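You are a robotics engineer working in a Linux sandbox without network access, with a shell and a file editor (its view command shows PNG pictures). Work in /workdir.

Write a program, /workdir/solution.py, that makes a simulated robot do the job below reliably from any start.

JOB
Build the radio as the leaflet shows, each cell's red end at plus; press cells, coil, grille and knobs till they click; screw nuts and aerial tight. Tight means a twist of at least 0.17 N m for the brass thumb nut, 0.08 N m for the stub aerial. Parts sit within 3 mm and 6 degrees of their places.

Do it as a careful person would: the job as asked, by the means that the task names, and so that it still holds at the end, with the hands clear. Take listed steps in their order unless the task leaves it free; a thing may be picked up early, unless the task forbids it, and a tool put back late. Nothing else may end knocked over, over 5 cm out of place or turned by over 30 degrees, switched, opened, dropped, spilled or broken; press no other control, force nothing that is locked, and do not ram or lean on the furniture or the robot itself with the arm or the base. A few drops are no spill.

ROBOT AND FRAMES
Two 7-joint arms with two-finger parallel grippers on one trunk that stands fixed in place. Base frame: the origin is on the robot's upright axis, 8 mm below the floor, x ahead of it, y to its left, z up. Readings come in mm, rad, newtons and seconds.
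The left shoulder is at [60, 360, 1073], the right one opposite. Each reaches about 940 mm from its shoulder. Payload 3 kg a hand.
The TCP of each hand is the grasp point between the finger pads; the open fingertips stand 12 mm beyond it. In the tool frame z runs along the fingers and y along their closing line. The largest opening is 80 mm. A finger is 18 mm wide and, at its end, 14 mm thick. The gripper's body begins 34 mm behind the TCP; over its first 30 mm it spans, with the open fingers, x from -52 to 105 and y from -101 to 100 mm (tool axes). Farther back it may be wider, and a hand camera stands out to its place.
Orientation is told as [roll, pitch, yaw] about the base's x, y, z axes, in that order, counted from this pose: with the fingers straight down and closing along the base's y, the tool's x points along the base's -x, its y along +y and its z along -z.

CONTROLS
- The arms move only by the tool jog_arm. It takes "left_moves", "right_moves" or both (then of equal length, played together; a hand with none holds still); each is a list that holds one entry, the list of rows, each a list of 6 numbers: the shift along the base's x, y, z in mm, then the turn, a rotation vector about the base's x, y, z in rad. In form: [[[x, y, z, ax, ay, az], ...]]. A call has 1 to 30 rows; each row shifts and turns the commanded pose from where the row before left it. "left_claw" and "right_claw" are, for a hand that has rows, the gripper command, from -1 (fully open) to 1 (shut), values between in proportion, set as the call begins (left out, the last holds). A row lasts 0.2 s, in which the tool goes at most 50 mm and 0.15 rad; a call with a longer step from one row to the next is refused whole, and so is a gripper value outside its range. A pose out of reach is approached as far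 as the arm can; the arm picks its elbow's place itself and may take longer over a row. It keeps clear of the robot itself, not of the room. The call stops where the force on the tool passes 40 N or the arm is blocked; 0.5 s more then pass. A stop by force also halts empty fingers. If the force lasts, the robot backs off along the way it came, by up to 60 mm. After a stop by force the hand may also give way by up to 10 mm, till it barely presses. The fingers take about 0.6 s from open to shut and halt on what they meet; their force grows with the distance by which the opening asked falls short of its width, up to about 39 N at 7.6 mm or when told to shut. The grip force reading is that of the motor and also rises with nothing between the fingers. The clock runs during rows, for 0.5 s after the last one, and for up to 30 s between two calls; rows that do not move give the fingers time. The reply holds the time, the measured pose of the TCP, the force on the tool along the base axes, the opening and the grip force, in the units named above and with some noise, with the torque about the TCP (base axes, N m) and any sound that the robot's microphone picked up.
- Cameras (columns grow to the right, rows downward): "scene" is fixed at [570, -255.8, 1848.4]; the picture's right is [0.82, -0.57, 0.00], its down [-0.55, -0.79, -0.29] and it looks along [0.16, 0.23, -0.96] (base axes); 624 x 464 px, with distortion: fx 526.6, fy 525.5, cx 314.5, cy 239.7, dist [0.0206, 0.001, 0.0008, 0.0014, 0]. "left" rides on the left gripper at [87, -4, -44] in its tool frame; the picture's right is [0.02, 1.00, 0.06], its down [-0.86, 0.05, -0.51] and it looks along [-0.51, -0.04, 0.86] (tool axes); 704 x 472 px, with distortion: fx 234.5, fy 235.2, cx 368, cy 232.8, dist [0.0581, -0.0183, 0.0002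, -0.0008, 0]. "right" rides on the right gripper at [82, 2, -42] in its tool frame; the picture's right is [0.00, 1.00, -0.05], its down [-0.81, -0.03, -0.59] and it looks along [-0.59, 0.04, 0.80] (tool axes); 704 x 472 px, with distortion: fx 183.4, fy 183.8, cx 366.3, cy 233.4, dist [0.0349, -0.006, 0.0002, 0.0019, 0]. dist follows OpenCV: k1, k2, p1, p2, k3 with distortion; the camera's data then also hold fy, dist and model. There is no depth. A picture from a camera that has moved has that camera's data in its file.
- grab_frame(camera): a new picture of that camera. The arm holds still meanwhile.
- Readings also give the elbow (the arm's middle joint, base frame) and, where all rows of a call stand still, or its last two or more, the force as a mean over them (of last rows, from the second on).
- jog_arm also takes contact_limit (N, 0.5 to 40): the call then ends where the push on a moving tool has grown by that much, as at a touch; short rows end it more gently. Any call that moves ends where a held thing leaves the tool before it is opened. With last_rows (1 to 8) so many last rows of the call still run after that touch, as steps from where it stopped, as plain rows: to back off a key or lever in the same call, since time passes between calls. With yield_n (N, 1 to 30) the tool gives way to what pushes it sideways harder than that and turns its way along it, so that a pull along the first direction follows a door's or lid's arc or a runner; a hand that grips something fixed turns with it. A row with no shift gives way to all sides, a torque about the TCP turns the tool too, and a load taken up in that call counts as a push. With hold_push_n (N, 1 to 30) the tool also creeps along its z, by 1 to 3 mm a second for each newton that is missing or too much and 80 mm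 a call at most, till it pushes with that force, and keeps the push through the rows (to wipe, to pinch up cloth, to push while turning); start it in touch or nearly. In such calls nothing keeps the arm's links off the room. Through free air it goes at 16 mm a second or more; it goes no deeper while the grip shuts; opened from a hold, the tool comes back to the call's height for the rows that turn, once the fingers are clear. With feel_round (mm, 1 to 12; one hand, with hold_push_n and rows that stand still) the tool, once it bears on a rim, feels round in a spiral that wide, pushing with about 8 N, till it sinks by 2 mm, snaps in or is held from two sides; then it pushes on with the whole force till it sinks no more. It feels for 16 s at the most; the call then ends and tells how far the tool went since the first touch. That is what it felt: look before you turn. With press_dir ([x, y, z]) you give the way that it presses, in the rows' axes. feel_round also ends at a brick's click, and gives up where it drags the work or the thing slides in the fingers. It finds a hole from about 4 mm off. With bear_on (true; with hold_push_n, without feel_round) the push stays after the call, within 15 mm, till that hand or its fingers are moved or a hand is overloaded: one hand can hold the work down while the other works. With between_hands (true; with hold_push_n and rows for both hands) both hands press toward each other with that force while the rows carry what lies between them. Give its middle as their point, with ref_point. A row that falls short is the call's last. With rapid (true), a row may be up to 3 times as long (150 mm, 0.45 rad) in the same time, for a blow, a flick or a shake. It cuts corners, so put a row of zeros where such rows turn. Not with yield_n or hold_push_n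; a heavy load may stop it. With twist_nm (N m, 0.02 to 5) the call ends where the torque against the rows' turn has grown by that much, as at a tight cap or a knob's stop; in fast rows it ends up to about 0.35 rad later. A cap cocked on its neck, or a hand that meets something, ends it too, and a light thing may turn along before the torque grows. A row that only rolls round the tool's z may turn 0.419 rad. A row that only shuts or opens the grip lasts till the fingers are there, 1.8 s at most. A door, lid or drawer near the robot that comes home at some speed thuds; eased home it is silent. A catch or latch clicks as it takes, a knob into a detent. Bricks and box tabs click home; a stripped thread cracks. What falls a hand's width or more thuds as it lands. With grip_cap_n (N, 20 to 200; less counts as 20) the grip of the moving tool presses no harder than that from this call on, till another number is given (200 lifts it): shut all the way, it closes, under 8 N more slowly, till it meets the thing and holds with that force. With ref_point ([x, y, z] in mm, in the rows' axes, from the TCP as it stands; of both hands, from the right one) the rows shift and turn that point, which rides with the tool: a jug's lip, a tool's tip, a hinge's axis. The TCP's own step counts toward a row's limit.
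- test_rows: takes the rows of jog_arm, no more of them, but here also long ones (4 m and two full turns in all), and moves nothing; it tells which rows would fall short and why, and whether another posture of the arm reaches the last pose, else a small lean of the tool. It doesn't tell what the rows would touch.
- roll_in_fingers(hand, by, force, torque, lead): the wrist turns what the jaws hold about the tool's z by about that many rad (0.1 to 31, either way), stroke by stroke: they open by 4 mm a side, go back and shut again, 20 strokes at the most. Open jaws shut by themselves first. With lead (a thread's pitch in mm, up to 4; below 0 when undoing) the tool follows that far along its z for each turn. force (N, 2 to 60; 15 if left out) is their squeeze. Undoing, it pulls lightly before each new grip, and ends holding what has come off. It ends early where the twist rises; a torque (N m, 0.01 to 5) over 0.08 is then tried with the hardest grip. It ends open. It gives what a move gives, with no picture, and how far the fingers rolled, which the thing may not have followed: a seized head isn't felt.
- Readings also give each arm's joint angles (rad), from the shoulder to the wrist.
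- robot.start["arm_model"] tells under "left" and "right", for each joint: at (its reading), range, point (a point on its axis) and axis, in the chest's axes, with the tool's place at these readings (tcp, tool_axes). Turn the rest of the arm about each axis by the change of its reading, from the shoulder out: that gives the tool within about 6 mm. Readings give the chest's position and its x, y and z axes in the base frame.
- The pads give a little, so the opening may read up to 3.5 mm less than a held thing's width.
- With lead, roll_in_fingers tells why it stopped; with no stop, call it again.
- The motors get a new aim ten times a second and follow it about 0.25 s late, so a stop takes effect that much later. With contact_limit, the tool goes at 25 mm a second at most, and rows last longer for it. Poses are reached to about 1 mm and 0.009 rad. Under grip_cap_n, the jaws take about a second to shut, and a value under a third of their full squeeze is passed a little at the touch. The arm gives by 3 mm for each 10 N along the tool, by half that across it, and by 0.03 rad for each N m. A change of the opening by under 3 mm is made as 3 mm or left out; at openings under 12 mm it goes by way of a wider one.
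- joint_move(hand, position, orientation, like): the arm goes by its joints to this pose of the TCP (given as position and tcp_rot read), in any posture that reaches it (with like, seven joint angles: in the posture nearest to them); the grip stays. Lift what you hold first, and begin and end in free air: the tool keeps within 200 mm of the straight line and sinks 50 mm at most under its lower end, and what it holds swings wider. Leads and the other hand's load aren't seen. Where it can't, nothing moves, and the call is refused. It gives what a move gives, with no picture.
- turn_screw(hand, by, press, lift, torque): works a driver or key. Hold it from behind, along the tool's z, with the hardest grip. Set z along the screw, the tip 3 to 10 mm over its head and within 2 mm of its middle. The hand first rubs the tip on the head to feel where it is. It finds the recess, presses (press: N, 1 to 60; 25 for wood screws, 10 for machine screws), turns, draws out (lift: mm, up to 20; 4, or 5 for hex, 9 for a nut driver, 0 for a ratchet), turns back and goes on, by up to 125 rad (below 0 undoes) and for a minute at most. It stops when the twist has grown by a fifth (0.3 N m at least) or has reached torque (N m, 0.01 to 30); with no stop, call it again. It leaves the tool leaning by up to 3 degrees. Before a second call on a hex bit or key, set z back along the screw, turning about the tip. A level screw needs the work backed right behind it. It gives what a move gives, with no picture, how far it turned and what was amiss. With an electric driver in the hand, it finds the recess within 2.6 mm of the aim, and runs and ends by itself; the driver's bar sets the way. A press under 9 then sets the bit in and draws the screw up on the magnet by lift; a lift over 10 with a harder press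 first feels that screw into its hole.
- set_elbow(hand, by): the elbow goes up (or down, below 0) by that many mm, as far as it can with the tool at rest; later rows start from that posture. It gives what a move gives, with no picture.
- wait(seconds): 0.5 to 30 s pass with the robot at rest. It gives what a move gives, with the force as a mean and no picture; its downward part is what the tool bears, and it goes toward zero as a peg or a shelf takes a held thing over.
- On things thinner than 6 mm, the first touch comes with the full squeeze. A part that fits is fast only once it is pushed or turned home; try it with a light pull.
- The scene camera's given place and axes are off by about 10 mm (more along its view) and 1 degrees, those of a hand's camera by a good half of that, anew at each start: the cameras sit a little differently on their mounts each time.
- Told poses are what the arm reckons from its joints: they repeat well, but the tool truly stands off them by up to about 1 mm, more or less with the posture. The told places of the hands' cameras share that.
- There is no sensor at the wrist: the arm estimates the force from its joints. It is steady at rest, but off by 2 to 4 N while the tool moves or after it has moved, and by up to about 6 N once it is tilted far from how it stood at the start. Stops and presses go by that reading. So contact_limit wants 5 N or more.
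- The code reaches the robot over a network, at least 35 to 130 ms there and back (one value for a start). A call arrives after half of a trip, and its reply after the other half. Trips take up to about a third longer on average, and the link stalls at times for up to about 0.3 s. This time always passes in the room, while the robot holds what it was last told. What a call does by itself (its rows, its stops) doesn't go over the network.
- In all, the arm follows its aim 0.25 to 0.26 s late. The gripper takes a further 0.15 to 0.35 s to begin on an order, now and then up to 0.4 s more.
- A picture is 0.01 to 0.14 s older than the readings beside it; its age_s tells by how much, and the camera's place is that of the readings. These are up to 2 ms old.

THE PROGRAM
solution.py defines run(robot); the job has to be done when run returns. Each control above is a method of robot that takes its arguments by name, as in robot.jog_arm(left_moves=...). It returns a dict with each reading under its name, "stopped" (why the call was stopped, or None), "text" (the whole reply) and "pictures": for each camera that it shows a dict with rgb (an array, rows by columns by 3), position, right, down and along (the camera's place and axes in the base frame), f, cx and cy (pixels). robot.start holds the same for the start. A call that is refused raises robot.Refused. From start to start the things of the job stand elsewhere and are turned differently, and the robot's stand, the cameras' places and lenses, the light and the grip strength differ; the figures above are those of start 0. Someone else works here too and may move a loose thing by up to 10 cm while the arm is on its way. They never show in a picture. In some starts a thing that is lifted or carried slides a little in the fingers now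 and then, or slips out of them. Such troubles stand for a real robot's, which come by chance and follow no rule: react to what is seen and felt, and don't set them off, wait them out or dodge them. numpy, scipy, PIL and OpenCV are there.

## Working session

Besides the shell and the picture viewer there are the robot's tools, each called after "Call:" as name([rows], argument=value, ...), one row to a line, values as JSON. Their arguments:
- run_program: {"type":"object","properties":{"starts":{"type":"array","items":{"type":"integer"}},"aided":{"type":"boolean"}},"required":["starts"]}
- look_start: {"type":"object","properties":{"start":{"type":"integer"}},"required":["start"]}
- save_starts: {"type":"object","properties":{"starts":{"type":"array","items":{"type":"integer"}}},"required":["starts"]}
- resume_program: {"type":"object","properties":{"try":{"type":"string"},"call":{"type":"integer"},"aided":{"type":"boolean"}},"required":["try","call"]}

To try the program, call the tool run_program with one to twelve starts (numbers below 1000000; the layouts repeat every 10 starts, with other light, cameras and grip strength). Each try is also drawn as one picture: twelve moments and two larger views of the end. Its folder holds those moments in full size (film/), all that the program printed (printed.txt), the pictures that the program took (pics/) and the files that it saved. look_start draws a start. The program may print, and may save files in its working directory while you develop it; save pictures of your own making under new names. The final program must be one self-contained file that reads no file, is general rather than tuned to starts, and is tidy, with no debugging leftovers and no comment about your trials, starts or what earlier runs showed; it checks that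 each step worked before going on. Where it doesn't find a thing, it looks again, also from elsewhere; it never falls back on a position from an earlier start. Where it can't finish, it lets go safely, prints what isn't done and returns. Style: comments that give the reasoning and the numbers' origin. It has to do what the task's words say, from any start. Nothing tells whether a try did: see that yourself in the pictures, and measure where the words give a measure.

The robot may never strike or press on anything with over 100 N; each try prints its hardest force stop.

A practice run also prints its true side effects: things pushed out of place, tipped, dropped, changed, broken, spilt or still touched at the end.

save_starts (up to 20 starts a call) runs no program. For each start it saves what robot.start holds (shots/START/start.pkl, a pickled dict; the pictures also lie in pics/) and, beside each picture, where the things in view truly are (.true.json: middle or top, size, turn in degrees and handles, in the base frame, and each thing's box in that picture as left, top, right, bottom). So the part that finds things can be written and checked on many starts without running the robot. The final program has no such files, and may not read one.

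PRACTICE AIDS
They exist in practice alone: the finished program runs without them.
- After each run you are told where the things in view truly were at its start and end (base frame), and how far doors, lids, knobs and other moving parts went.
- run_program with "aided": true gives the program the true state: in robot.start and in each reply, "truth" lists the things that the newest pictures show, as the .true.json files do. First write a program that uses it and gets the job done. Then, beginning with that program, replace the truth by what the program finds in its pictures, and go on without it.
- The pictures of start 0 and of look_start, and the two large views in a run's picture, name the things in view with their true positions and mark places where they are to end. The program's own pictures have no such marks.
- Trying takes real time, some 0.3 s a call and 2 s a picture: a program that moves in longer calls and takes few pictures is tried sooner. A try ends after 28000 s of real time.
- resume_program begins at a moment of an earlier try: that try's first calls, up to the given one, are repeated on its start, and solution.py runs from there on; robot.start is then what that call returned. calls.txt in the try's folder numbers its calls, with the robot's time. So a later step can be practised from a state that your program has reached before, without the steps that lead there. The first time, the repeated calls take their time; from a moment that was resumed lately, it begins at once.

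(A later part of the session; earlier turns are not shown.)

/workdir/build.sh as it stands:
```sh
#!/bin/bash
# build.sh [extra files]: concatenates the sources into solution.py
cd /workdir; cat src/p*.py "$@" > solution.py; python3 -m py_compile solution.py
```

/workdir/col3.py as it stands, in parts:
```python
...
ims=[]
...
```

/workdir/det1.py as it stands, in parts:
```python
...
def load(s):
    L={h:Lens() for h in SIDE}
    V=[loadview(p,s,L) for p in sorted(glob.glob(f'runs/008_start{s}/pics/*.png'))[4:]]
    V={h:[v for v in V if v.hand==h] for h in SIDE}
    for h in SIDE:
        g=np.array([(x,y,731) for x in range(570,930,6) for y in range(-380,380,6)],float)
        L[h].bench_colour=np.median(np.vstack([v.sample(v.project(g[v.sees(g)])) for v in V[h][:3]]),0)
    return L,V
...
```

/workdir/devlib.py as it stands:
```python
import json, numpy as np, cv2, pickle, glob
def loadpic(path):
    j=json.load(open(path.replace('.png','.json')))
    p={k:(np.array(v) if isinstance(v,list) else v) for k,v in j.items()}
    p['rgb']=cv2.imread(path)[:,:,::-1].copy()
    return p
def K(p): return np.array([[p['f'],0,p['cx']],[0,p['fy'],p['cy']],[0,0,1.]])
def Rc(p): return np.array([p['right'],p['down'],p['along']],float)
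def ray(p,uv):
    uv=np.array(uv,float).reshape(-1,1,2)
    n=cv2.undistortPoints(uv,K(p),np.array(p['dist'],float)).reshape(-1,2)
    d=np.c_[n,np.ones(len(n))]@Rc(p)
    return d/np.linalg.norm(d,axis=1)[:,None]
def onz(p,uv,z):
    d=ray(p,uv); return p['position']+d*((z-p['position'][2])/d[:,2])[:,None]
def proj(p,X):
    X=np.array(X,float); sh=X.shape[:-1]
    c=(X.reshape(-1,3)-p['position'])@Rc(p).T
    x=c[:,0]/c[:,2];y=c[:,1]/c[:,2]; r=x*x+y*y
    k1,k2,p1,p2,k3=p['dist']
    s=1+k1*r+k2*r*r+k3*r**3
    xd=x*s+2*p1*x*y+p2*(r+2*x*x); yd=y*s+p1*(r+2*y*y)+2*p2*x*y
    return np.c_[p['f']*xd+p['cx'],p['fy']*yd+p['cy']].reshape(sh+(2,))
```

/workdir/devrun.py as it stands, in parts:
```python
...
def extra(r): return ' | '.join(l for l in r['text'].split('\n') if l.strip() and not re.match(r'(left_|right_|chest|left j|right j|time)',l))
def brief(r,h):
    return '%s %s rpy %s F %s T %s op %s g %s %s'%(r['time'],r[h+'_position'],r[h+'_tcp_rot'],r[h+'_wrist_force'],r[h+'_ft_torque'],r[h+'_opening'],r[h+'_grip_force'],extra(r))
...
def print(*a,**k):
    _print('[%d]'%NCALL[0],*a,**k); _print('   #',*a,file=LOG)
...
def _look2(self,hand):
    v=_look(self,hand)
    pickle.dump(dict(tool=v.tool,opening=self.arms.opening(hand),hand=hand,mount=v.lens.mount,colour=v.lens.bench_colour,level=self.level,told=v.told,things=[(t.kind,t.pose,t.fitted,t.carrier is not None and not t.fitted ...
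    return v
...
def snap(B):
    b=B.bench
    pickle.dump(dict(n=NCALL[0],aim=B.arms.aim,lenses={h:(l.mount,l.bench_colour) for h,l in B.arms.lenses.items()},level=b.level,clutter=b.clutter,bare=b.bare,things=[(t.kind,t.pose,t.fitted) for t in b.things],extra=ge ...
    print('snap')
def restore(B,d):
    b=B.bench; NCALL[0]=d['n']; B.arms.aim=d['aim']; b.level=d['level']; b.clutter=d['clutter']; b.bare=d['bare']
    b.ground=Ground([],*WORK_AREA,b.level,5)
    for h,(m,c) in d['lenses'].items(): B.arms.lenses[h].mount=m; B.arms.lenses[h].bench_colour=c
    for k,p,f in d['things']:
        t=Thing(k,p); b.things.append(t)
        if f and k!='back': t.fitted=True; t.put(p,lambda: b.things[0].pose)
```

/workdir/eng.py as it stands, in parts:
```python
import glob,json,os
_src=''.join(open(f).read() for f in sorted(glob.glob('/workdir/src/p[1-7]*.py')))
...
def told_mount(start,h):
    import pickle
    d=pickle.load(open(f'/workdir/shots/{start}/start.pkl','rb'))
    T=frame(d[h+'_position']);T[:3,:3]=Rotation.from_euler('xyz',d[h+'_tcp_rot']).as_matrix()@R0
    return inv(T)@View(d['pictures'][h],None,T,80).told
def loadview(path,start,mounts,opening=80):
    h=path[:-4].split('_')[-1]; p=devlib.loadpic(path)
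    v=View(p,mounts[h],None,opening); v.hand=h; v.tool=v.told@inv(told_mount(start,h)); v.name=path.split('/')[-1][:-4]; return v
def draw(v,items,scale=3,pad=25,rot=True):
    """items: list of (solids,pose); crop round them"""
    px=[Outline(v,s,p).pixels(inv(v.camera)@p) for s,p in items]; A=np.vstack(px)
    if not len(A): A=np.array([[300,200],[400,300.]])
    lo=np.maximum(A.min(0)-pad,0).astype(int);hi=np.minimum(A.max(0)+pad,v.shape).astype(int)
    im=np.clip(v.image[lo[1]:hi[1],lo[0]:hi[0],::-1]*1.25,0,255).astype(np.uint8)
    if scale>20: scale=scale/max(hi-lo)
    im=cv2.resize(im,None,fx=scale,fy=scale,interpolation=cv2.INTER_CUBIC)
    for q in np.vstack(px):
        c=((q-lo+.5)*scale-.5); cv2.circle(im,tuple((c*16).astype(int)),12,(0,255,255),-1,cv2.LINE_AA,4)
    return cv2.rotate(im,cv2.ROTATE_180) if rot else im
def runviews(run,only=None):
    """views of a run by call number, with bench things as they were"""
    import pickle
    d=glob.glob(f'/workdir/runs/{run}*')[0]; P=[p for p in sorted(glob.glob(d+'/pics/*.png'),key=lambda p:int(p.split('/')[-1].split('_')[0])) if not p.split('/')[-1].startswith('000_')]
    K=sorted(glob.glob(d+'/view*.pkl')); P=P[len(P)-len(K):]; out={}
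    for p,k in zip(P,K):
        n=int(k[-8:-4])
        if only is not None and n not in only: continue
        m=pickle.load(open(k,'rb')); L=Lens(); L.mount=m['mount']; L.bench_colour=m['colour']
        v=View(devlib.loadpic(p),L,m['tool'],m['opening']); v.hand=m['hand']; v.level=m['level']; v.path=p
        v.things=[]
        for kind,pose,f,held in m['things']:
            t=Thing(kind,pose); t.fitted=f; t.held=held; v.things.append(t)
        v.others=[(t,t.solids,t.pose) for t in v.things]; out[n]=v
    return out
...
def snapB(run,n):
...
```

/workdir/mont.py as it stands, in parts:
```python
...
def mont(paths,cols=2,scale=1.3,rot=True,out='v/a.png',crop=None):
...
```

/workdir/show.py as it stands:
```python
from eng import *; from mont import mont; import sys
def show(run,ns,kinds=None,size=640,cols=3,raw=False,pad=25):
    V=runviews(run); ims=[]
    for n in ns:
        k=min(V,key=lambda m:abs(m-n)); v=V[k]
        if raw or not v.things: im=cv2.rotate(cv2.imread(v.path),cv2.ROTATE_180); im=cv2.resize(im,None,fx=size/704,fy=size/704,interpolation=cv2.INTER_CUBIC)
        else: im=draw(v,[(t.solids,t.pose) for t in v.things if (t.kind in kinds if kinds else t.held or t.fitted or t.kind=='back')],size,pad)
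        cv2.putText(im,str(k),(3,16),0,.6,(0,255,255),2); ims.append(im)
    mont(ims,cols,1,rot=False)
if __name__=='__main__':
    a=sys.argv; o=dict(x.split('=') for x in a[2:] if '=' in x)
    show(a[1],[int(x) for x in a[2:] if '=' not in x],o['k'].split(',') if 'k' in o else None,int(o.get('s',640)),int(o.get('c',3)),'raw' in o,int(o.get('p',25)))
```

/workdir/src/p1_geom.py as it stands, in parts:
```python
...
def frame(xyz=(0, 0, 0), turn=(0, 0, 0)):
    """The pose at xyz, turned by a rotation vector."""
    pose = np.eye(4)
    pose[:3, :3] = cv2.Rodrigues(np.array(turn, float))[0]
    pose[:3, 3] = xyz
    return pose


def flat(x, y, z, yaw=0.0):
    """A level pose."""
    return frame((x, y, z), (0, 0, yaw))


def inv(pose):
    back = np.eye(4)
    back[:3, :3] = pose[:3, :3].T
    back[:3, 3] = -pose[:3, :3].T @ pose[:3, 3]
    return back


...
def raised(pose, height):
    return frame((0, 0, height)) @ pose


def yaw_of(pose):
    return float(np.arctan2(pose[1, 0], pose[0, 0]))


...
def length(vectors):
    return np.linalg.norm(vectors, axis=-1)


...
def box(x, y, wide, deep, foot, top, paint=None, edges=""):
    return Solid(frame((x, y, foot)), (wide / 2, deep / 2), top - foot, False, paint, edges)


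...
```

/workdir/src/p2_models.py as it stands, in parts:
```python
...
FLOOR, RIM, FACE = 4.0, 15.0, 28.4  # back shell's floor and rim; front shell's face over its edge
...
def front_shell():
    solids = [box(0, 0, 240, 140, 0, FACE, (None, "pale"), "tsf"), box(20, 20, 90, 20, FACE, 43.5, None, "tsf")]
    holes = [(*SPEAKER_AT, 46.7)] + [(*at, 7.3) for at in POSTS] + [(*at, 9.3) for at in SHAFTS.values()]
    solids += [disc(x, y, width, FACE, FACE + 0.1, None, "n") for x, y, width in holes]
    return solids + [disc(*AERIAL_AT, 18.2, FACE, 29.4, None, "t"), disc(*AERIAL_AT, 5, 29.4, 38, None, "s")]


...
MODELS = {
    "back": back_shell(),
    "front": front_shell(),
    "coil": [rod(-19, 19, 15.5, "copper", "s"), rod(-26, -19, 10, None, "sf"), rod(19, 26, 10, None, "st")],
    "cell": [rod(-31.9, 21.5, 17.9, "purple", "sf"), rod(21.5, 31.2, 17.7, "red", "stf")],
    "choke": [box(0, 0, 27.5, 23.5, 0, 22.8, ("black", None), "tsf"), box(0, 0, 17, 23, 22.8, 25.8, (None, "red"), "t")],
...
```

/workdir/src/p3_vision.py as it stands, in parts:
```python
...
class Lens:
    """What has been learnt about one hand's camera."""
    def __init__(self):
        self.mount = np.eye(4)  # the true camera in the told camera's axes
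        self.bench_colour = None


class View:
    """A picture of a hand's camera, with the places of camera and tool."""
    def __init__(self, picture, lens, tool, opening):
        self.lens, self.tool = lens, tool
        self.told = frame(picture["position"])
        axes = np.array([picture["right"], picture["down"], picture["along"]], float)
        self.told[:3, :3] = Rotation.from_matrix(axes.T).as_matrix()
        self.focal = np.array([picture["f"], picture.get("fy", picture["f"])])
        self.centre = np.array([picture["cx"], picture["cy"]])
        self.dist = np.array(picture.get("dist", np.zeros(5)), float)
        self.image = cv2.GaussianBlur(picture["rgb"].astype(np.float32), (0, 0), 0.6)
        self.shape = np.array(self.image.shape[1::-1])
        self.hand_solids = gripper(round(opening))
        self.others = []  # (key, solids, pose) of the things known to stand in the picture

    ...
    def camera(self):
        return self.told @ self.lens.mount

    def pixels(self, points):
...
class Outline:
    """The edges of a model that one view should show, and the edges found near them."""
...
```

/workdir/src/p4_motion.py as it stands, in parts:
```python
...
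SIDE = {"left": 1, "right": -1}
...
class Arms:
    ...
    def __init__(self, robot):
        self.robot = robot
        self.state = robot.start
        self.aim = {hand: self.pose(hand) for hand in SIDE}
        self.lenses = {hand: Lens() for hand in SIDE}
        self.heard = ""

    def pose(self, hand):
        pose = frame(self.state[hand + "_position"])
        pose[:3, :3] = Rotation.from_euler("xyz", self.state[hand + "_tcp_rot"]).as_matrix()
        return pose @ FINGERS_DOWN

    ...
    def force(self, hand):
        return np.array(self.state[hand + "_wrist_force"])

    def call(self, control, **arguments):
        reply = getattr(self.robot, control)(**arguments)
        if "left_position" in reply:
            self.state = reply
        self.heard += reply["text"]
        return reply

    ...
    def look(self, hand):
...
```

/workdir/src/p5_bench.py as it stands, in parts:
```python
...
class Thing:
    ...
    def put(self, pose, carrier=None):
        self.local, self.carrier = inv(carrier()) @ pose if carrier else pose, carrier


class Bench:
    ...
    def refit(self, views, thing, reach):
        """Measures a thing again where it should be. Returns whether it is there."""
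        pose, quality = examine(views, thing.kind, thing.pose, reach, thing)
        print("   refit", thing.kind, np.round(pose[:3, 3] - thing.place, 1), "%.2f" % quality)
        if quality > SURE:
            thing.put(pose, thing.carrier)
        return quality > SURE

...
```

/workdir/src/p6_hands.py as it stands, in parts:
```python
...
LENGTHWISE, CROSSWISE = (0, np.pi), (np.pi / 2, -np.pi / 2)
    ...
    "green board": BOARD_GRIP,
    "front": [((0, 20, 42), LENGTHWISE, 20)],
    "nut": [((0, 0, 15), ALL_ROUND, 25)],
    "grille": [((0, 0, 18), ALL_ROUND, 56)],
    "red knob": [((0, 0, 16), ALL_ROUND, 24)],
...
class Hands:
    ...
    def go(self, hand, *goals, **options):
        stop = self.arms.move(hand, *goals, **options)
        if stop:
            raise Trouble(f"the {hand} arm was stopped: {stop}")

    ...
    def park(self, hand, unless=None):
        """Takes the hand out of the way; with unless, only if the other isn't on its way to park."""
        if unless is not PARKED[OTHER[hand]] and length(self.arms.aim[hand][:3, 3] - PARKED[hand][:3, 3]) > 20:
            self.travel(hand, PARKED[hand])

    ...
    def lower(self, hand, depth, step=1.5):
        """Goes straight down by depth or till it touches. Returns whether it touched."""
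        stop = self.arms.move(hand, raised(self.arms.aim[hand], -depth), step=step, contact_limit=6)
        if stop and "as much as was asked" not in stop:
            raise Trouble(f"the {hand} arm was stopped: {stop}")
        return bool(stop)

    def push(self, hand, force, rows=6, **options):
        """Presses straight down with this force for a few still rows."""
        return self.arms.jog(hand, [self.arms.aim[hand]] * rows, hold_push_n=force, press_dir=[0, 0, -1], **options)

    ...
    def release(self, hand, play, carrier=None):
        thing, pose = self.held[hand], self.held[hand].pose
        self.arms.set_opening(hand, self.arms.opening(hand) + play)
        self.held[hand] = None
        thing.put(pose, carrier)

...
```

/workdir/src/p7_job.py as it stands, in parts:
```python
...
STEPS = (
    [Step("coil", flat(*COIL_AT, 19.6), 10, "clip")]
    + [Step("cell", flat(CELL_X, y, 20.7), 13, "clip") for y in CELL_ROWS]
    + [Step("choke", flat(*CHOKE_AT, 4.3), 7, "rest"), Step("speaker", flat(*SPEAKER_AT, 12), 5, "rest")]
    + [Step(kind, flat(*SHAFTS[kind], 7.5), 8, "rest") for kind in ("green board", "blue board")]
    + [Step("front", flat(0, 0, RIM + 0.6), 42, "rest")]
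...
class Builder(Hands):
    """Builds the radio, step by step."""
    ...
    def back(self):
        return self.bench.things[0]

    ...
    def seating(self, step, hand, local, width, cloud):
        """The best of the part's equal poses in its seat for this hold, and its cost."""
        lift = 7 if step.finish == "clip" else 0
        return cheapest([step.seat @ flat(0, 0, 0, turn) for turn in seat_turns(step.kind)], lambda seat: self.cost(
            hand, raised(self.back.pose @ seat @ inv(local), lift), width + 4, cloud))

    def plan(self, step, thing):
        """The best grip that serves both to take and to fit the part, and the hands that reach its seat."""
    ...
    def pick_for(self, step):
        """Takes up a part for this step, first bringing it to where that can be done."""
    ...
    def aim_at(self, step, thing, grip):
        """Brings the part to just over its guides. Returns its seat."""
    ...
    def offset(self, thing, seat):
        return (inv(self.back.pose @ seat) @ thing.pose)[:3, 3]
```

```bash
cd /workdir && tail -30 runs/011_start3/log.txt | cut -c1-330; tail -5 runs/011_start3/calls.txt | cut -c1-200; python3 show.py 011 317 320 raw=1 s=900 c=2
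```

```text
   #    refit front [ 1.1 -0.3 -0.1] 0.86
305 jog_arm right 2r [1.02, -0.13, -70.14, 0.0, 0.0, -0.01] {} -> 387.4 [824.0, -255.8, 809.6] rpy [0.0, 0.0, 0.656] F [-0.5, -1.6, -0.3] T [0.02, -0.14, -0.03] op 69.8 g 0.1 
306 jog_arm right 1r [0.0, 0.0, 0.0, 0.0, 0.0, 0.0] {} -> 388.1 [823.0, -255.4, 807.5] rpy [0.002, 0.0, 0.656] F [0.0, -2.1, -0.5] T [0.15, -0.07, -0.02] op 69.8 g 0.1 
307 grab_frame right  {'camera': 'right'} -> 
   #    refit front [ 0.2  0.  -0.2] 0.72
   #    refit front [-0.1 -0.   0. ] 0.79
308 jog_arm right 1r [0.15, 0.05, -25.16, -0.0, 0.0, -0.0] {} -> 389.2 [823.6, -255.4, 782.5] rpy [0.002, 0.002, 0.656] F [-0.5, -1.7, -0.9] T [0.14, -0.03, -0.03] op 69.8 g 0.1 
309 jog_arm right 10r [0.0, 0.0, -14.0, 0.0, -0.0, 0.0] {'contact_limit': 6} -> 391.4 [824.0, -255.6, 776.6] rpy [0.0, 0.0, 0.656] F [0.6, -2.5, 0.3] T [0.41, -0.01, 0.03] op 69.8 g 0.1 stopped in row 8 (right hand): the force on the tool changed by as much as was asked; the commanded pose now lies on the row's line, as far alon
310 jog_arm right 7r [-41.28, -29.77, 0.3, 0.0, 0.0, -0.0] {'hold_push_n': 6, 'press_dir': [0, 0, -1]} -> 393.4 [783.5, -285.1, 776.7] rpy [0.0, -0.002, 0.656] F [1.9, -0.4, 6.9] T [0.11, 0.09, -0.08] op 69.8 g 0.0 
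311 jog_arm right 2r [0.0, 0.0, 90.0, 0.0, 0.0, 0.0] {} -> 394.4 [781.9, -285.8, 862.3] rpy [0.0, 0.0, 0.655] F [0.1, -2.0, -1.0] T [0.33, 0.05, -0.05] op 69.8 g 0.1 
312 jog_arm right 1r [0.0, 0.0, 0.0, 0.0, 0.0, 0.0] {} -> 395.1 [782.1, -285.7, 862.6] rpy [0.002, 0.0, 0.656] F [-0.2, -1.5, -0.7] T [0.18, 0.04, -0.06] op 69.8 g 0.1 
313 grab_frame right  {'camera': 'right'} -> 
   #    refit front [0.9 0.4 0.1] 0.84
   # plan front right 1.8 ['left', 'right']
314 jog_arm right 11r [45.28, 21.05, 11.21, -0.0, -0.0, 1.05] {} -> 398.1 [827.4, -264.4, 873.5] rpy [0.003, 0.002, 1.702] F [-2.0, -2.9, -0.8] T [0.16, -0.23, 0.0] op 69.8 g 0.1 
315 jog_arm right 1r [0.0, 0.0, 0.0, 0.0, 0.0, 0.0] {'right_claw': -0.25} -> 399.3 [827.5, -264.4, 873.5] rpy [0.003, 0.002, 1.7] F [-1.6, -3.3, -1.3] T [0.18, -0.15, 0.06] op 49.9 g 0.1 
316 jog_arm right 1r [0.0, 0.0, 0.0, 0.0, 0.0, 0.0] {} -> 400.1 [827.5, -264.3, 873.6] rpy [0.003, 0.0, 1.7] F [-1.6, -3.3, -1.3] T [0.2, -0.15, 0.05] op 49.9 g 0.1 
317 grab_frame right  {'camera': 'right'} -> 
   #    refit front [0.2 0.2 0.3] 0.82
318 jog_arm right 2r [0.21, 0.18, -69.72, 0.0, 0.0, -0.0] {} -> 401.3 [827.7, -264.8, 803.6] rpy [0.003, 0.0, 1.7] F [-0.6, -2.0, 0.1] T [0.15, -0.03, -0.05] op 49.9 g 0.0 
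319 jog_arm right 1r [0.0, 0.0, 0.0, 0.0, 0.0, 0.0] {} -> 402.1 [827.6, -264.6, 803.8] rpy [0.003, 0.002, 1.7] F [-0.6, -1.9, 0.3] T [0.14, -0.04, -0.06] op 49.9 g 0.3 
320 grab_frame right  {'camera': 'right'} -> 
   #    refit front [ 0.1  0.2 -0.3] 0.69
   #    refit front [-0.  -0.   0.1] 0.76
321 jog_arm right 1r [0.0, 0.0, 0.0, 0.0, 0.0, 0.0] {'right_claw': 0.19999999999999996} -> 403.4 [827.6, -264.6, 803.9] rpy [0.003, 0.002, 1.7] F [-0.6, -2.0, 0.3] T [0.14, -0.05, -0.08] op 31.7 g 0.0 
322 jog_arm right 1r [0.08, 0.22, 0.0, 0.0, 0.0, -0.0] {} -> 404.2 [827.6, -264.6, 803.9] rpy [0.003, 0.002, 1.7] F [-0.6, -2.0, 0.4] T [0.15, -0.04, -0.08] op 31.7 g 0.0 
323 jog_arm right 7r [0.0, 0.0, -25.27, 0.0, 0.0, 0.0] {'contact_limit': 7} -> 406.2 [827.5, -264.8, 779.0] rpy [0.003, 0.002, 1.7] F [-0.2, -2.2, -0.1] T [0.24, -0.07, 0.12] op 31.7 g 0.0 
324 jog_arm right 1r [0.0, 0.0, 0.0, 0.0, 0.0, 0.0] {'right_claw': 1.0} -> 407.4 [827.6, -264.9, 779.0] rpy [0.002, 0.002, 1.7] F [-0.3, -2.1, 0.6] T [0.35, -0.18, 0.11] op 23.7 g 28.0 
   #   took front right width 20 opening 23.7 grip 28.0
325 jog_arm right 1r [0.0, 0.0, 0.0, 0.0, 0.0, 0.0] {'right_claw': 0.19999999999999996} -> 408.5 [827.6, -264.9, 777.9] rpy [0.002, 0.002, 1.702] F [-0.5, -0.2, 0.6] T [0.01, -0.1, 0.14] op 31.7 g 0.0 
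321 403.4 s jog_arm
322 404.2 s jog_arm
323 406.2 s jog_arm
324 407.4 s jog_arm
325 408.5 s jog_arm
```

View /workdir/v/a.png

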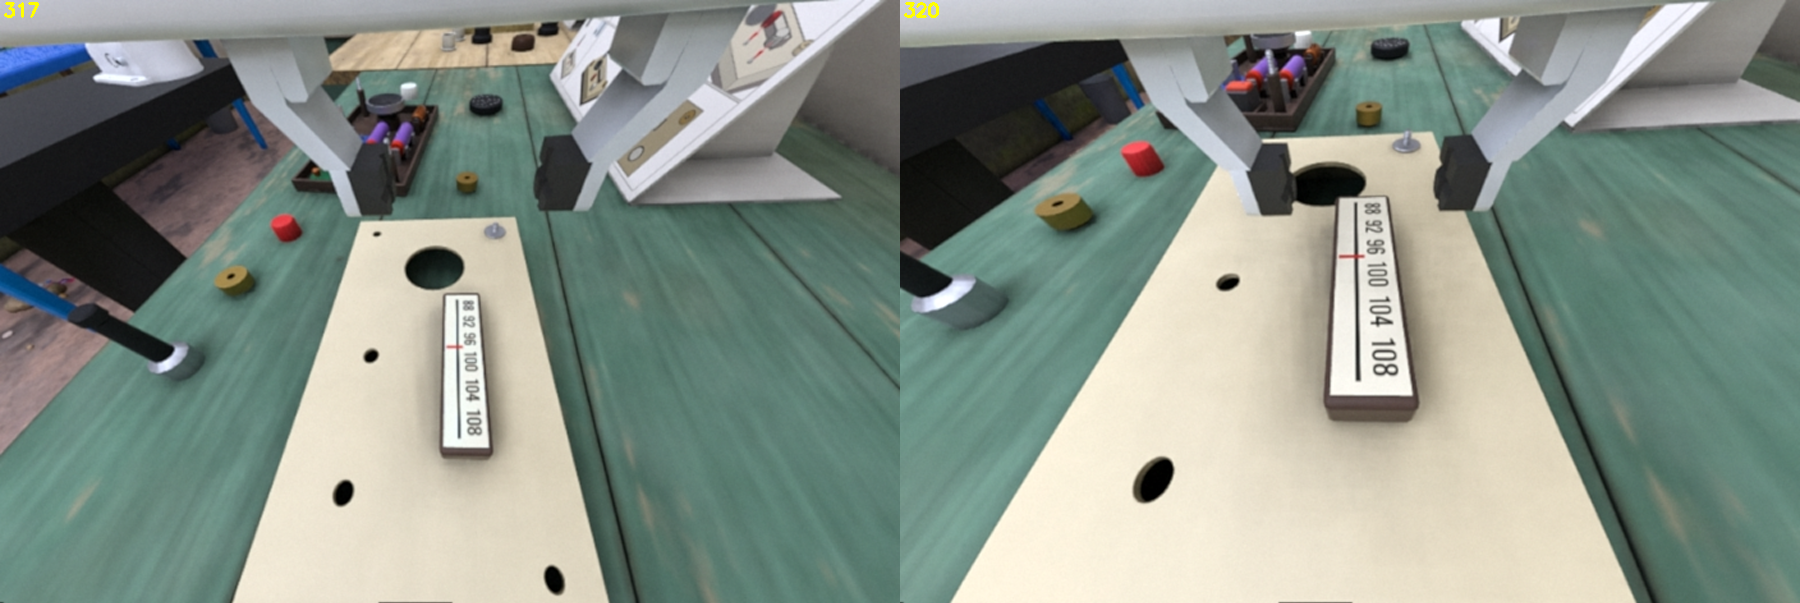

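```bash
cd /workdir && python3 - <<'E'
import re
p='src/p2_models.py'; s=open(p).read()
s=s.replace('''    solids = [box(0, 0, 240, 140, 0, FACE, (None, "pale"), "tsf"), box(20, 20, 90, 20, FACE, 43.5, None, "tsf")]
''','''    solids = [box(0, 0, 240, 140, 0, FACE, (None, "pale"), "tsf"),
              box(20, 20, 94, 24, FACE, 43.4), box(20, 20, 90, 20, 43.4, 43.5, None, "t")]  # the dial and its scale
''')
open(p,'w').write(s)
p='src/p6_hands.py'; s=open(p).read()
s=s.replace('"front": [((0, 20, 42), LENGTHWISE, 20)]','"front": [((0, 20, 42), LENGTHWISE, 24)]')
open(p,'w').write(s)
E
python3 - <<'E'
import sys; sys.path.insert(0,'/workdir')
from eng import *; from mont import mont
V=runviews('011',[317,320]); ims=[]
for n,v in V.items():
    t=[t for t in v.things if t.kind=='front'][0]
    S=[box(20,20,94,24,FACE,43.4,None,'tsf')]+MODELS['front'][2:3]
    ims.append(draw(v,[(S,t.pose)],700,25))
mont(ims,2,1,rot=False)
E
cat runs/011_start3/calls.txt | sed -n '295,302p'; cat shots/3/pics/*scene*.true.json 2>/dev/null | head -c 1500; ls shots/3
```

```text
295 368.8 s jog_arm
296 370.4 s jog_arm
297 371.3 s jog_arm
298 372.1 s jog_arm
299 372.2 s grab_frame
300 378.9 s jog_arm
301 383.4 s jog_arm
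302 385.5 s jog_arm
{"time_s": 0.0, "things": [{"name": "radio back shell", "centre": [669.0, 46.0, 764.0], "size": [240.0, 140.0, 57.0], "yaw": -90.0, "tilt": 0, "foot_top_z": [735.0, 792.0], "box": [268, 218, 437, 352]}, {"name": "red choke", "centre": [729.0, -127.0, 749.0], "size": [28.0, 24.0, 27.0], "yaw": 85.0, "tilt": 0, "foot_top_z": [735.0, 762.0], "box": [418, 200, 440, 222]}, {"name": "round radio speaker", "centre": [776.0, 247.0, 750.0], "size": [56.0, 56.0, 29.0], "yaw": -75.0, "tilt": 0, "foot_top_z": [735.0, 764.0], "box": [194, 254, 229, 289]}, {"name": "blue radio board", "centre": [767.0, 341.0, 760.0], "size": [56.0, 40.0, 50.0], "yaw": -93.0, "tilt": 0, "foot_top_z": [735.0, 785.0], "box": [141, 286, 182, 320]}, {"name": "green radio board", "centre": [890.0, 303.0, 760.0], "size": [56.0, 40.0, 50.0], "yaw": -67.0, "tilt": 0, "foot_top_z": [735.0, 785.0], "box": [139, 210, 179, 248]}, {"name": "radio front shell", "centre": [846.0, -239.0, 757.0], "size": [240.0, 140.0, 44.0], "yaw": -82.0, "tilt": 0, "foot_top_z": [735.0, 779.0], "box": [376, 66, 536, 197]}, {"name": "copper aerial coil", "centre": [684.0, 348.0, 743.0], "size": [52.0, 15.0, 15.0], "yaw": 101.0, "tilt": 0, "foot_top_z": [735.0, 751.0], "box": [158, 339, 189, 363]}, {"name": "purple laptop cell", "centre": [556.0, 332.0, 744.0], "size": [65.0, 17.0, 17.0], "yaw": -86.0, "tilt": 0, "foot_top_z": [735.0, 753.0]}, {"name": "purple laptop cell", "centre": [565.0, 135.0, 744.0], "size": [65.0, 17.0, 17.0], "yaw"pics
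start.pkl
```

View /workdir/v/a.png

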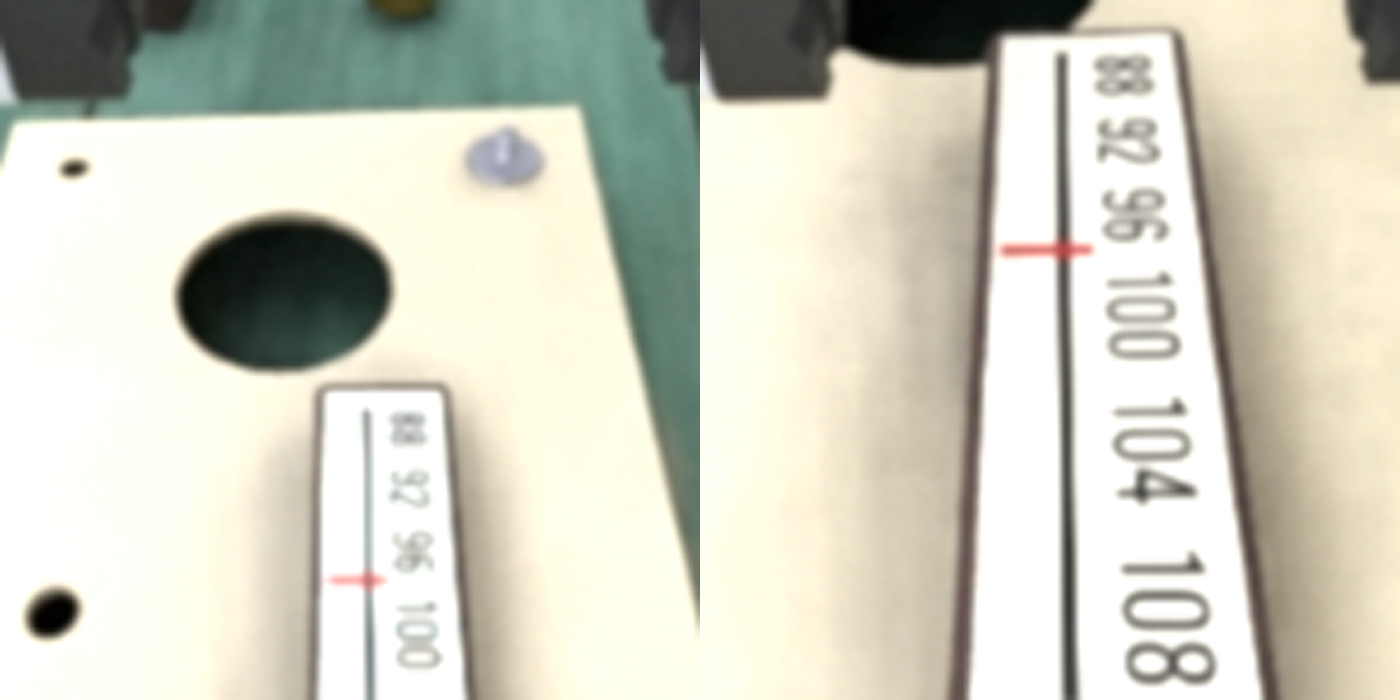

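```bash
cd /workdir && cat > ex4.py <<'E'
def run(robot):
    B=Builder(robot); A,b=B.arms,B.bench
    restore(B,pickle.load(open('/workdir/runs/011_start3/snap0299.pkl','rb')))
    for i in (7,):
        step=STEPS[i]; t,g=B.pick_for(step); h=g.hand; seat=B.aim_at(step,t,g); off=lambda: np.round(B.offset(t,seat),1)
        b.look(h)
        print('hover',off()); print('lower',B.lower(h,step.entry+5,1.5),off()); print('push',B.push(h,6),off(),A.force(h))
        if off()[2]>3:
            b.look(h)
            print('feel',B.push(h,10,feel_round=4),off(),extra(A.state))
        B.release(h,6,B.on_radio); t.fitted=True; B.go(h,raised(A.aim[h],70)); v=b.look(h); b.refit([v],t,2); snap(B)
    B.park(h)
E
./build.sh devrun.py ex4.py
```

```text
(no output)
```

Call:
resume_program(try="011", call=299)

```text
refused: try: one of 008_start4, 008_start6, 008_start8, 008_start2, 008_start1, 008_start17, 008_start0, 008_start9, 008_start5, 009_start3, 010_start3, 011_start3
```

Call:
resume_program(try="011_start3", call=299)

```text
start 3: the program ran to its end; ended at 437 s after 46 calls; force stops 0; side effects: none; picture: runs/012_start3/film.png
truly, at the start (base frame, mm): radio back shell middle [669.0, 46.0, 764.0], turned -90.0 degrees; red choke middle [729.0, -127.0, 749.0], turned 85.0 degrees; round radio speaker middle [776.0, 247.0, 750.0], turned -75.0 degrees; blue radio board middle [767.0, 341.0, 760.0], turned -93.0 degrees; green radio board middle [890.0, 303.0, 760.0], turned -67.0 degrees; radio front shell middle [846.0, -239.0, 757.0], turned -82.0 degrees; copper aerial coil middle [684.0, 348.0, 743.0], turned 101.0 degrees; purple laptop cell middle [556.0, 332.0, 744.0], turned -86.0 degrees; purple laptop cell middle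 [565.0, 135.0, 744.0], turned 80.0 degrees; brass thumb nut middle [810.0, -52.0, 743.0], turned -110.0 degrees; brass thumb nut middle [627.0, -225.0, 743.0], turned -41.0 degrees; black speaker grille middle [817.0, 184.0, 743.0], turned -64.0 degrees; red radio knob middle [634.0, -152.0, 744.0], turned -97.0 degrees; white radio knob middle [670.0, 250.0, 744.0], turned -95.0 degrees; stub aerial middle [632.0, -297.0, 770.0], turned -121.0 degrees; porcelain lamp holder middle [697.0, 588.0, 750.0], turned -142.0 degrees
truly, at the end (base frame, mm): radio back shell middle [671.0, 45.0, 764.0], turned -90.0 degrees; red choke middle [683.0, -46.0, 753.0], turned -90.0 degrees; round radio speaker middle [672.0, 106.0, 762.0], turned -44.0 degrees; blue radio board middle [636.0, 32.0, 768.0], turned -89.0 degrees; green radio board middle [636.0, -34.0, 768.0], turned -88.0 degrees; radio front shell middle [672.0, 45.0, 773.0], turned -89.0 degrees; purple laptop cell middle [714.0, 25.0, 756.0], turned -89.0 degrees; purple laptop cell middle [679.0, 25.0, 756.0], turned -89.0 degrees; brass thumb nut middle [810.0, -52.0, 743.0], turned -110.0 degrees; brass thumb nut middle [627.0, -225.0, 743.0], turned -41.0 degrees; black speaker grille middle [817.0, 184.0, 743.0], turned -64.0 degrees; red radio knob middle [634.0, -152.0, 744.0], turned -97.0 degrees; white radio knob middle [670.0, 250.0, 744.0], turned -95.0 degrees; stub aerial middle [632.0, -297.0, 770.0], turned -121.0 degrees; round silver motor middle [633.0, -593.0, 762.0], turned -147.0 degrees; teal block battery middle [681.0, -522.0, 759.0], turned -20.0 degrees
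[299] plan front None inf ['left', 'right']
[299] goal front [ 846. -238.  737.] -> [ 806. -268.  737.] -1.43 [] 0.3333333333333333
[304]    refit front [ 1.2 -0.1 -0.2] 0.86
[307]    refit front [ 0.3 -0.2  0.1] 0.77
[307]    refit front [-0.1  0.1  0. ] 0.82
[313]    refit front [ 1.1  0.9 -0.1] 0.85
[313] plan front right 1.8 ['left', 'right']
[317]    refit front [ 0.2 -0.3 -0. ] 0.84
[320]    refit front [-0.1  0.3  0. ] 0.76
[320]    refit front [ 0.1 -0.1  0. ] 0.79
[325]   took front right width 24 opening 23.7 grip 28.0
[330]   hold [-0.17 -0.15 -0.07] [ 0.002 -0.003  0.001] [0.87 0.87 0.88]
[338] hover [ 0.3  0.4 44.1]
[339] lower True [ 0.1 -0.   2.3]
[340] push None [0.2 0.2 2.3] [ 0.1 -3.4  3.9]
[344]    refit front [-0.3 -0.1  0. ] 0.82
[344] snap
```

```bash
cd /workdir && tail -22 runs/012_start3/log.txt | cut -c1-250; python3 show.py 012 330 338 344 raw=1 s=700 c=3
```

```text
330 grab_frame right  {'camera': 'right'} -> 
   #   hold [-0.17 -0.15 -0.07] [ 0.002 -0.003  0.001] [0.87 0.87 0.88]
331 jog_arm right 2r [-0.15, 0.17, -11.43, -0.0, -0.0, -0.0] {} -> 413.7 [691.6, 46.6, 837.4] rpy [0.003, 0.0, 1.581] F [0.2, -1.3, -0.1] T [0.16, -0.17, 0.12] op 23.7 g 27.7 
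332 jog_arm right 2r [-0.57, 0.05, -0.48, -0.0, -0.0, 0.0] {} -> 414.7 [690.7, 47.3, 836.7] rpy [0.003, 0.0, 1.581] F [0.6, -1.7, -0.1] T [0.16, -0.12, 0.09] op 23.7 g 28.0 
333 jog_arm right 2r [0.15, -0.51, 0.08, -0.0, -0.0, 0.0] {} -> 415.8 [690.5, 47.2, 837.1] rpy [-0.006, 0.004, 1.581] F [0.5, -2.2, -1.9] T [0.24, 0.01, 0.02] op 23.7 g 28.2 
334 jog_arm right 2r [0.31, -0.43, -0.24, 0.0, 0.0, 0.0] {} -> 416.7 [690.5, 46.2, 836.9] rpy [-0.006, 0.004, 1.581] F [0.8, -0.9, -1.5] T [0.12, 0.14, -0.06] op 23.7 g 28.4 
335 jog_arm right 2r [0.31, 0.37, -0.08, 0.0, 0.0, 0.0] {} -> 417.7 [691.5, 46.7, 836.6] rpy [-0.006, 0.004, 1.581] F [-0.8, -2.2, -1.2] T [0.11, -0.06, -0.05] op 23.7 g 27.7 
336 jog_arm right 2r [-0.49, -0.03, 0.16, 0.0, 0.0, 0.0] {} -> 418.7 [691.6, 46.6, 836.3] rpy [0.005, 0.009, 1.581] F [-0.1, -1.8, -1.1] T [0.14, -0.05, -0.02] op 23.7 g 28.0 
337 jog_arm right 1r [0.0, 0.0, 0.0, 0.0, 0.0, 0.0] {} -> 419.4 [691.6, 46.6, 836.3] rpy [0.005, 0.009, 1.581] F [-0.1, -1.9, -1.2] T [0.14, -0.04, -0.02] op 23.7 g 28.0 
338 grab_frame right  {'camera': 'right'} -> 
   # hover [ 0.3  0.4 44.1]
339 jog_arm right 30r [0.0, 0.0, -44.06, 0.0, -0.0, 0.0] {'contact_limit': 6} -> 426.4 [691.0, 46.5, 794.5] rpy [0.002, 0.002, 1.579] F [-0.2, -2.2, 0.7] T [0.05, -0.03, -0.02] op 23.7 g 27.6 stopped in row 30 (right hand): the force on the tool chan
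   # lower True [ 0.1 -0.   2.3]
340 jog_arm right 6r [0.0, 0.0, 0.0, 0.0, 0.0, 0.0] {'hold_push_n': 6, 'press_dir': [0, 0, -1]} -> 428.1 [691.2, 46.5, 794.5] rpy [0.002, 0.003, 1.581] F [0.1, -3.4, 3.9] T [0.16, -0.16, -0.25] op 23.7 g 27.6 
   # push None [0.2 0.2 2.3] [ 0.1 -3.4  3.9]
341 jog_arm right 1r [0.0, 0.0, 0.0, 0.0, 0.0, 0.0] {'right_claw': 0.25750000000000006} -> 429.7 [691.0, 46.5, 794.4] rpy [0.002, 0.003, 1.581] F [0.1, -1.3, 0.3] T [-0.04, 0.02, -0.01] op 29.8 g 0.0 
342 jog_arm right 2r [0.0, 0.0, 70.0, -0.0, 0.0, 0.0] {} -> 430.7 [691.0, 46.6, 861.8] rpy [0.002, 0.003, 1.581] F [-0.2, -2.2, 0.0] T [0.15, 0.06, -0.04] op 29.8 g 0.1 
343 jog_arm right 1r [0.0, 0.0, 0.0, 0.0, 0.0, 0.0] {} -> 431.5 [690.7, 46.2, 861.9] rpy [0.002, 0.003, 1.581] F [-0.1, -2.3, -0.3] T [0.15, 0.05, -0.02] op 29.8 g 0.1 
344 grab_frame right  {'camera': 'right'} -> 
   #    refit front [-0.3 -0.1  0. ] 0.82
   # snap
345 jog_arm right 25r [-240.7, -516.2, 158.1, 0.0, -0.0, -1.58] {} -> 437.4 [450.9, -468.6, 1019.5] rpy [0.004, 0.002, 0.003] F [-0.3, -0.5, -0.6] T [0.26, 0.0, -0.17] op 29.8 g 0.0 
```

View /workdir/v/a.png

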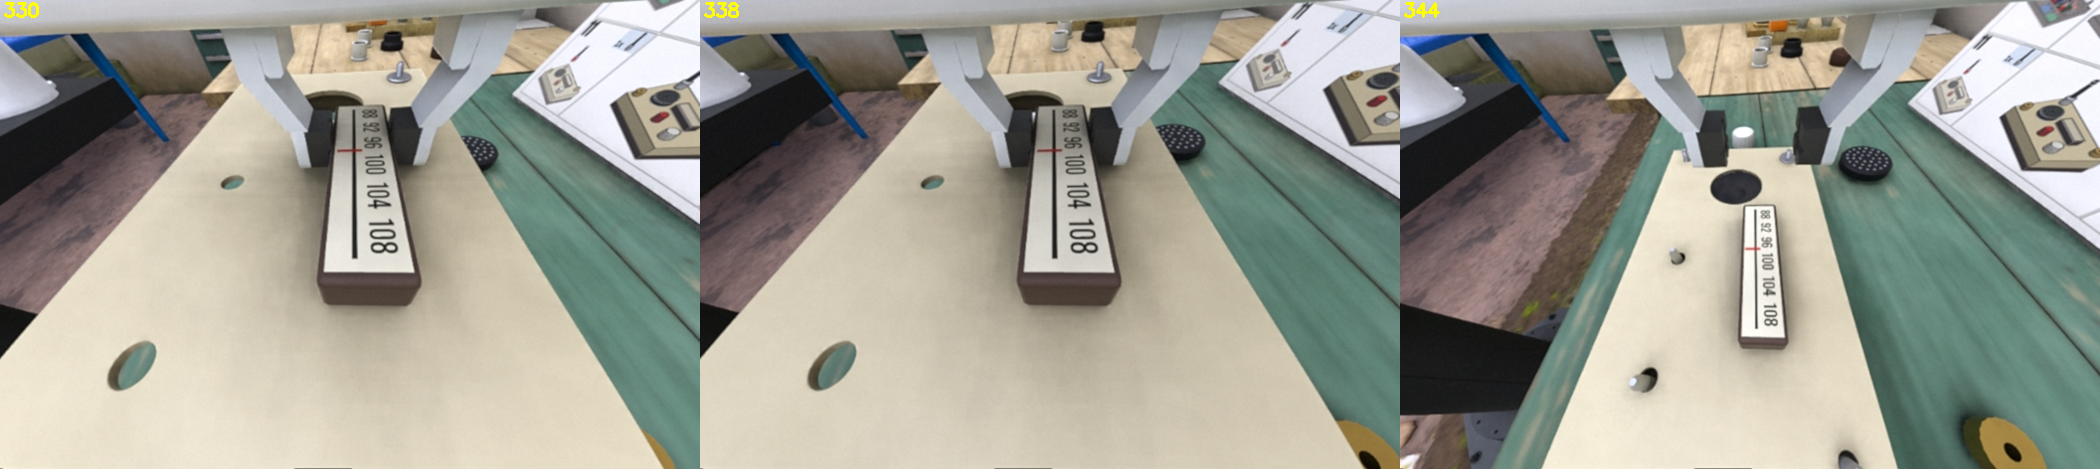

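```bash
cd /workdir && grep -h calibrated runs/010_start3/printed.txt
cat > ex4.py <<'E'
def run(robot):
    B=Builder(robot); A,b=B.arms,B.bench
    restore(B,pickle.load(open('/workdir/runs/012_start3/snap0344.pkl','rb')))
    for i in (8,):
        step=STEPS[i]; t,g=B.pick_for(step); h=g.hand; seat=B.aim_at(step,t,g); off=lambda: np.round(B.offset(t,seat),1)
        print('hover',off()); print('lower',B.lower(h,step.entry+5,1.0),off()); print('push',B.push(h,6),off(),A.force(h))
        b.look(h)
        for k in range(4):
            z=A.pose(h)[2,3]
            r=A.call('roll_in_fingers',hand=h,by=6.28,lead=1.0,torque=0.25)
            print(round(A.pose(h)[2,3]-z,1),brief(r,h),r['stopped']); A.aim[h]=A.pose(h); b.look(h)
            if r['stopped']: break
        B.held[h]=None; t.put(B.back.pose@seat,B.on_radio); t.fitted=True
        B.go(h,raised(A.aim[h],50)); v=b.look(h); snap(B)
    B.park(h)
E
./build.sh devrun.py ex4.py
```

```text
[33] right calibrated [-3.3  5.2  1.1] [668.4  46.3 736.5] 0.81
[46] left calibrated [-1.8 -2.8 -0.6] [669.2  47.1 735.2] 0.83
```

Call:
resume_program(try="012_start3", call=344)

```text
start 3: the program crashed; ended at 432 s after 0 calls; force stops 0; side effects: none; picture: runs/013_start3/film.png
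truly, at the start (base frame, mm): radio back shell middle [669.0, 46.0, 764.0], turned -90.0 degrees; red choke middle [729.0, -127.0, 749.0], turned 85.0 degrees; round radio speaker middle [776.0, 247.0, 750.0], turned -75.0 degrees; blue radio board middle [767.0, 341.0, 760.0], turned -93.0 degrees; green radio board middle [890.0, 303.0, 760.0], turned -67.0 degrees; radio front shell middle [846.0, -239.0, 757.0], turned -82.0 degrees; copper aerial coil middle [684.0, 348.0, 743.0], turned 101.0 degrees; purple laptop cell middle [556.0, 332.0, 744.0], turned -86.0 degrees; purple laptop cell middle [565.0, 135.0, 744.0], turned 80.0 degrees; brass thumb nut middle [810.0, -52.0, 743.0], turned -110.0 degrees; brass thumb nut middle [627.0, -225.0, 743.0], turned -41.0 degrees; black speaker grille middle [817.0, 184.0, 743.0], turned -64.0 degrees; red radio knob middle [634.0, -152.0, 744.0], turned -97.0 degrees; white radio knob middle [670.0, 250.0, 744.0], turned -95.0 degrees; stub aerial middle [632.0, -297.0, 770.0], turned -121.0 degrees; porcelain lamp holder middle [697.0, 588.0, 750.0], turned -142.0 degrees
truly, at the end (base frame, mm): radio back shell middle [671.0, 45.0, 764.0], turned -90.0 degrees; red choke middle [683.0, -46.0, 753.0], turned -90.0 degrees; round radio speaker middle [672.0, 106.0, 762.0], turned -44.0 degrees; blue radio board middle [636.0, 32.0, 768.0], turned -89.0 degrees; green radio board middle [636.0, -34.0, 768.0], turned -88.0 degrees; radio front shell middle [672.0, 45.0, 773.0], turned -89.0 degrees; purple laptop cell middle [714.0, 25.0, 756.0], turned -89.0 degrees; purple laptop cell middle [679.0, 25.0, 756.0], turned -89.0 degrees; brass thumb nut middle [810.0, -52.0, 743.0], turned -110.0 degrees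; brass thumb nut middle [627.0, -225.0, 743.0], turned -41.0 degrees; black speaker grille middle [817.0, 184.0, 743.0], turned -64.0 degrees; red radio knob middle [634.0, -152.0, 744.0], turned -97.0 degrees; white radio knob middle [670.0, 250.0, 744.0], turned -95.0 degrees; stub aerial middle [632.0, -297.0, 770.0], turned -121.0 degrees; leaflet middle [1051.0, 145.0, 868.0], turned -84.0 degrees; porcelain lamp holder middle [697.0, 588.0, 750.0], turned -142.0 degrees
[344] plan nut None inf []
Traceback (most recent call last):
  File "solution.py", line 1543, in run
    step=STEPS[i]; t,g=B.pick_for(step); h=g.hand; seat=B.aim_at(step,t,g); off=lambda: np.round(B.offset(t,seat),1)
                       ~~~~~~~~~~^^^^^^
  File "solution.py", line 1478, in pick_for
    raise Trouble(f"no hand reaches the place of the {step.kind}")
<run_path>.Trouble: no hand reaches the place of the nut
```

```bash
cd /workdir && python3 - <<'E'
p='src/p3_vision.py'; s=open(p).read()
old=s[s.index('        self.lens, self.tool = lens, tool\n'):s.index('        self.focal =')]
new='''        self.lens, self.tool = lens, tool
        told = frame(picture["position"] - lens.bias)
        axes = np.array([picture["right"], picture["down"], picture["along"]], float)
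        told[:3, :3] = Rotation.from_matrix(axes.T).as_matrix()
        self.on_tool = inv(tool) @ told
'''
s=s.replace(old,new)
s=s.replace("        return self.told @ self.lens.mount\n","        return self.tool @ self.on_tool @ self.lens.mount\n")
s=s.replace('''        self.bench_colour = None
''','''        self.bias = np.zeros(3)  # how far this arm's readings lie from the mean of both arms'
        self.bench_colour = None
''')
open(p,'w').write(s)
p='src/p4_motion.py'; s=open(p).read()
s=s.replace('''        self.aim = {hand: self.pose(hand) for hand in SIDE}
        self.lenses = {hand: Lens() for hand in SIDE}
''','''        self.lenses = {hand: Lens() for hand in SIDE}
        self.aim = {hand: self.pose(hand) for hand in SIDE}
''')
s=s.replace('''pose = frame(self.state[hand + "_position"])''','''pose = frame(self.state[hand + "_position"] - self.lenses[hand].bias)''')
open(p,'w').write(s)
p='devrun.py'; s=open(p).read()
s=s.replace("told=v.told,","bias=v.lens.bias,")
s=s.replace("(l.mount,l.bench_colour)","(l.mount,l.bench_colour,l.bias)")
s=s.replace("for h,(m,c) in d['lenses'].items(): B.arms.lenses[h].mount=m; B.arms.lenses[h].bench_colour=c","for h,(m,c,*z) in d['lenses'].items(): L=B.arms.lenses[h]; L.mount=m; L.bench_colour=c; L.bias=z[0] if z else L.bias")
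open(p,'w').write(s)
p='eng.py'; s=open(p).read()
s=s.replace("L.bench_colour=m['colour']","L.bench_colour=m['colour']; L.bias=m.get('bias',np.zeros(3))")
s=s.replace("return inv(T)@View(d['pictures'][h],None,T,80).told","return View(d['pictures'][h],Lens(),T,80).on_tool")
s=s.replace("v=View(p,mounts[h],None,opening); v.hand=h; v.tool=v.told@inv(told_mount(start,h));","v=View(p,mounts[h],np.eye(4),opening); v.hand=h; v.tool=v.on_tool@inv(told_mount(start,h)); v.on_tool=told_mount(start,h);")
s=s.replace("px=[Outline(v,s,p).pixels","v=copy.copy(v); v.others=[o for o in v.others if not any(np.allclose(o[2],p) for _,p in items)]\n    px=[Outline(v,s,p).pixels").replace("import glob,json,os","import glob,json,os,copy")
open(p,'w').write(s)
E
cat > ex4.py <<'E'
def fix(B):
    b=B.bench
    for h,s in (('left',-1),('right',1)):
        L=B.arms.lenses[h]
        if not L.bias.any(): L.bias=s*np.array([-.4,-.4,.65]); B.arms.aim[h]=frame(-L.bias)@B.arms.aim[h]
    B.back.local[2,3]=b.level
    for t in b.things:
        if t.fitted:
            st=min((s for s in STEPS if s.kind==t.kind),key=lambda s:length(s.seat[:3,3]-t.local[:3,3])); t.local=st.seat@flat(0,0,0,round(yaw_of(t.local)/np.pi)*np.pi)
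def run(robot):
    B=Builder(robot); A,b=B.arms,B.bench
    restore(B,pickle.load(open('/workdir/runs/012_start3/snap0344.pkl','rb'))); fix(B)
    for i in (8,):
        step=STEPS[i]; t,g=B.pick_for(step); h=g.hand; seat=B.aim_at(step,t,g); off=lambda: np.round(B.offset(t,seat),1)
        print('hover',off()); print('lower',B.lower(h,step.entry+5,1.0),off()); print('push',B.push(h,6),off(),A.force(h))
        b.look(h)
        for k in range(4):
            z=A.pose(h)[2,3]
            r=A.call('roll_in_fingers',hand=h,by=6.28,lead=1.0,torque=0.25)
            print(round(A.pose(h)[2,3]-z,1),brief(r,h),r['stopped']); A.aim[h]=A.pose(h); b.look(h)
            if r['stopped']: break
        B.held[h]=None; t.put(B.back.pose@seat,B.on_radio); t.fitted=True
        B.go(h,raised(A.aim[h],50)); v=b.look(h); snap(B)
    B.park(h)
E
./build.sh devrun.py ex4.py && python3 - <<'E'
import sys; sys.path.insert(0,'/workdir')
from eng import *
B=snapB('012',344); exec(open('/workdir/ex4.py').read()); fix(B)
for st in STEPS[8:]:
    for t in B.bench.things:
        if t.kind==st.kind: g,c,hs=B.plan(st,t); print(st.kind,g and g.hand,c,hs)
E
```

```text
nut None inf ['left', 'right']
nut right 4.167094668239236 ['left', 'right']
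nut None inf ['left', 'right']
nut right 4.167860406806507 ['left', 'right']
grille None inf []
red knob right 2.8344862174382506 ['left', 'right']
white knob left 2.83479561498317 ['left', 'right']
aerial None inf ['left']
```

```bash
cd /workdir && python3 - <<'E'
p='src/p7_job.py'; s=open(p).read()
s=s.replace('''lift = 7 if step.finish == "clip" else 0''','''lift = {"clip": 7, "click": 2, "screw": 2}.get(step.finish, 0)''')
open(p,'w').write(s)
p='src/p6_hands.py'; s=open(p).read()
s=s.replace('"grille": [((0, 0, 18)','"grille": [((0, 0, 19)')
open(p,'w').write(s)
E
./build.sh devrun.py ex4.py
```

```text
(no output)
```

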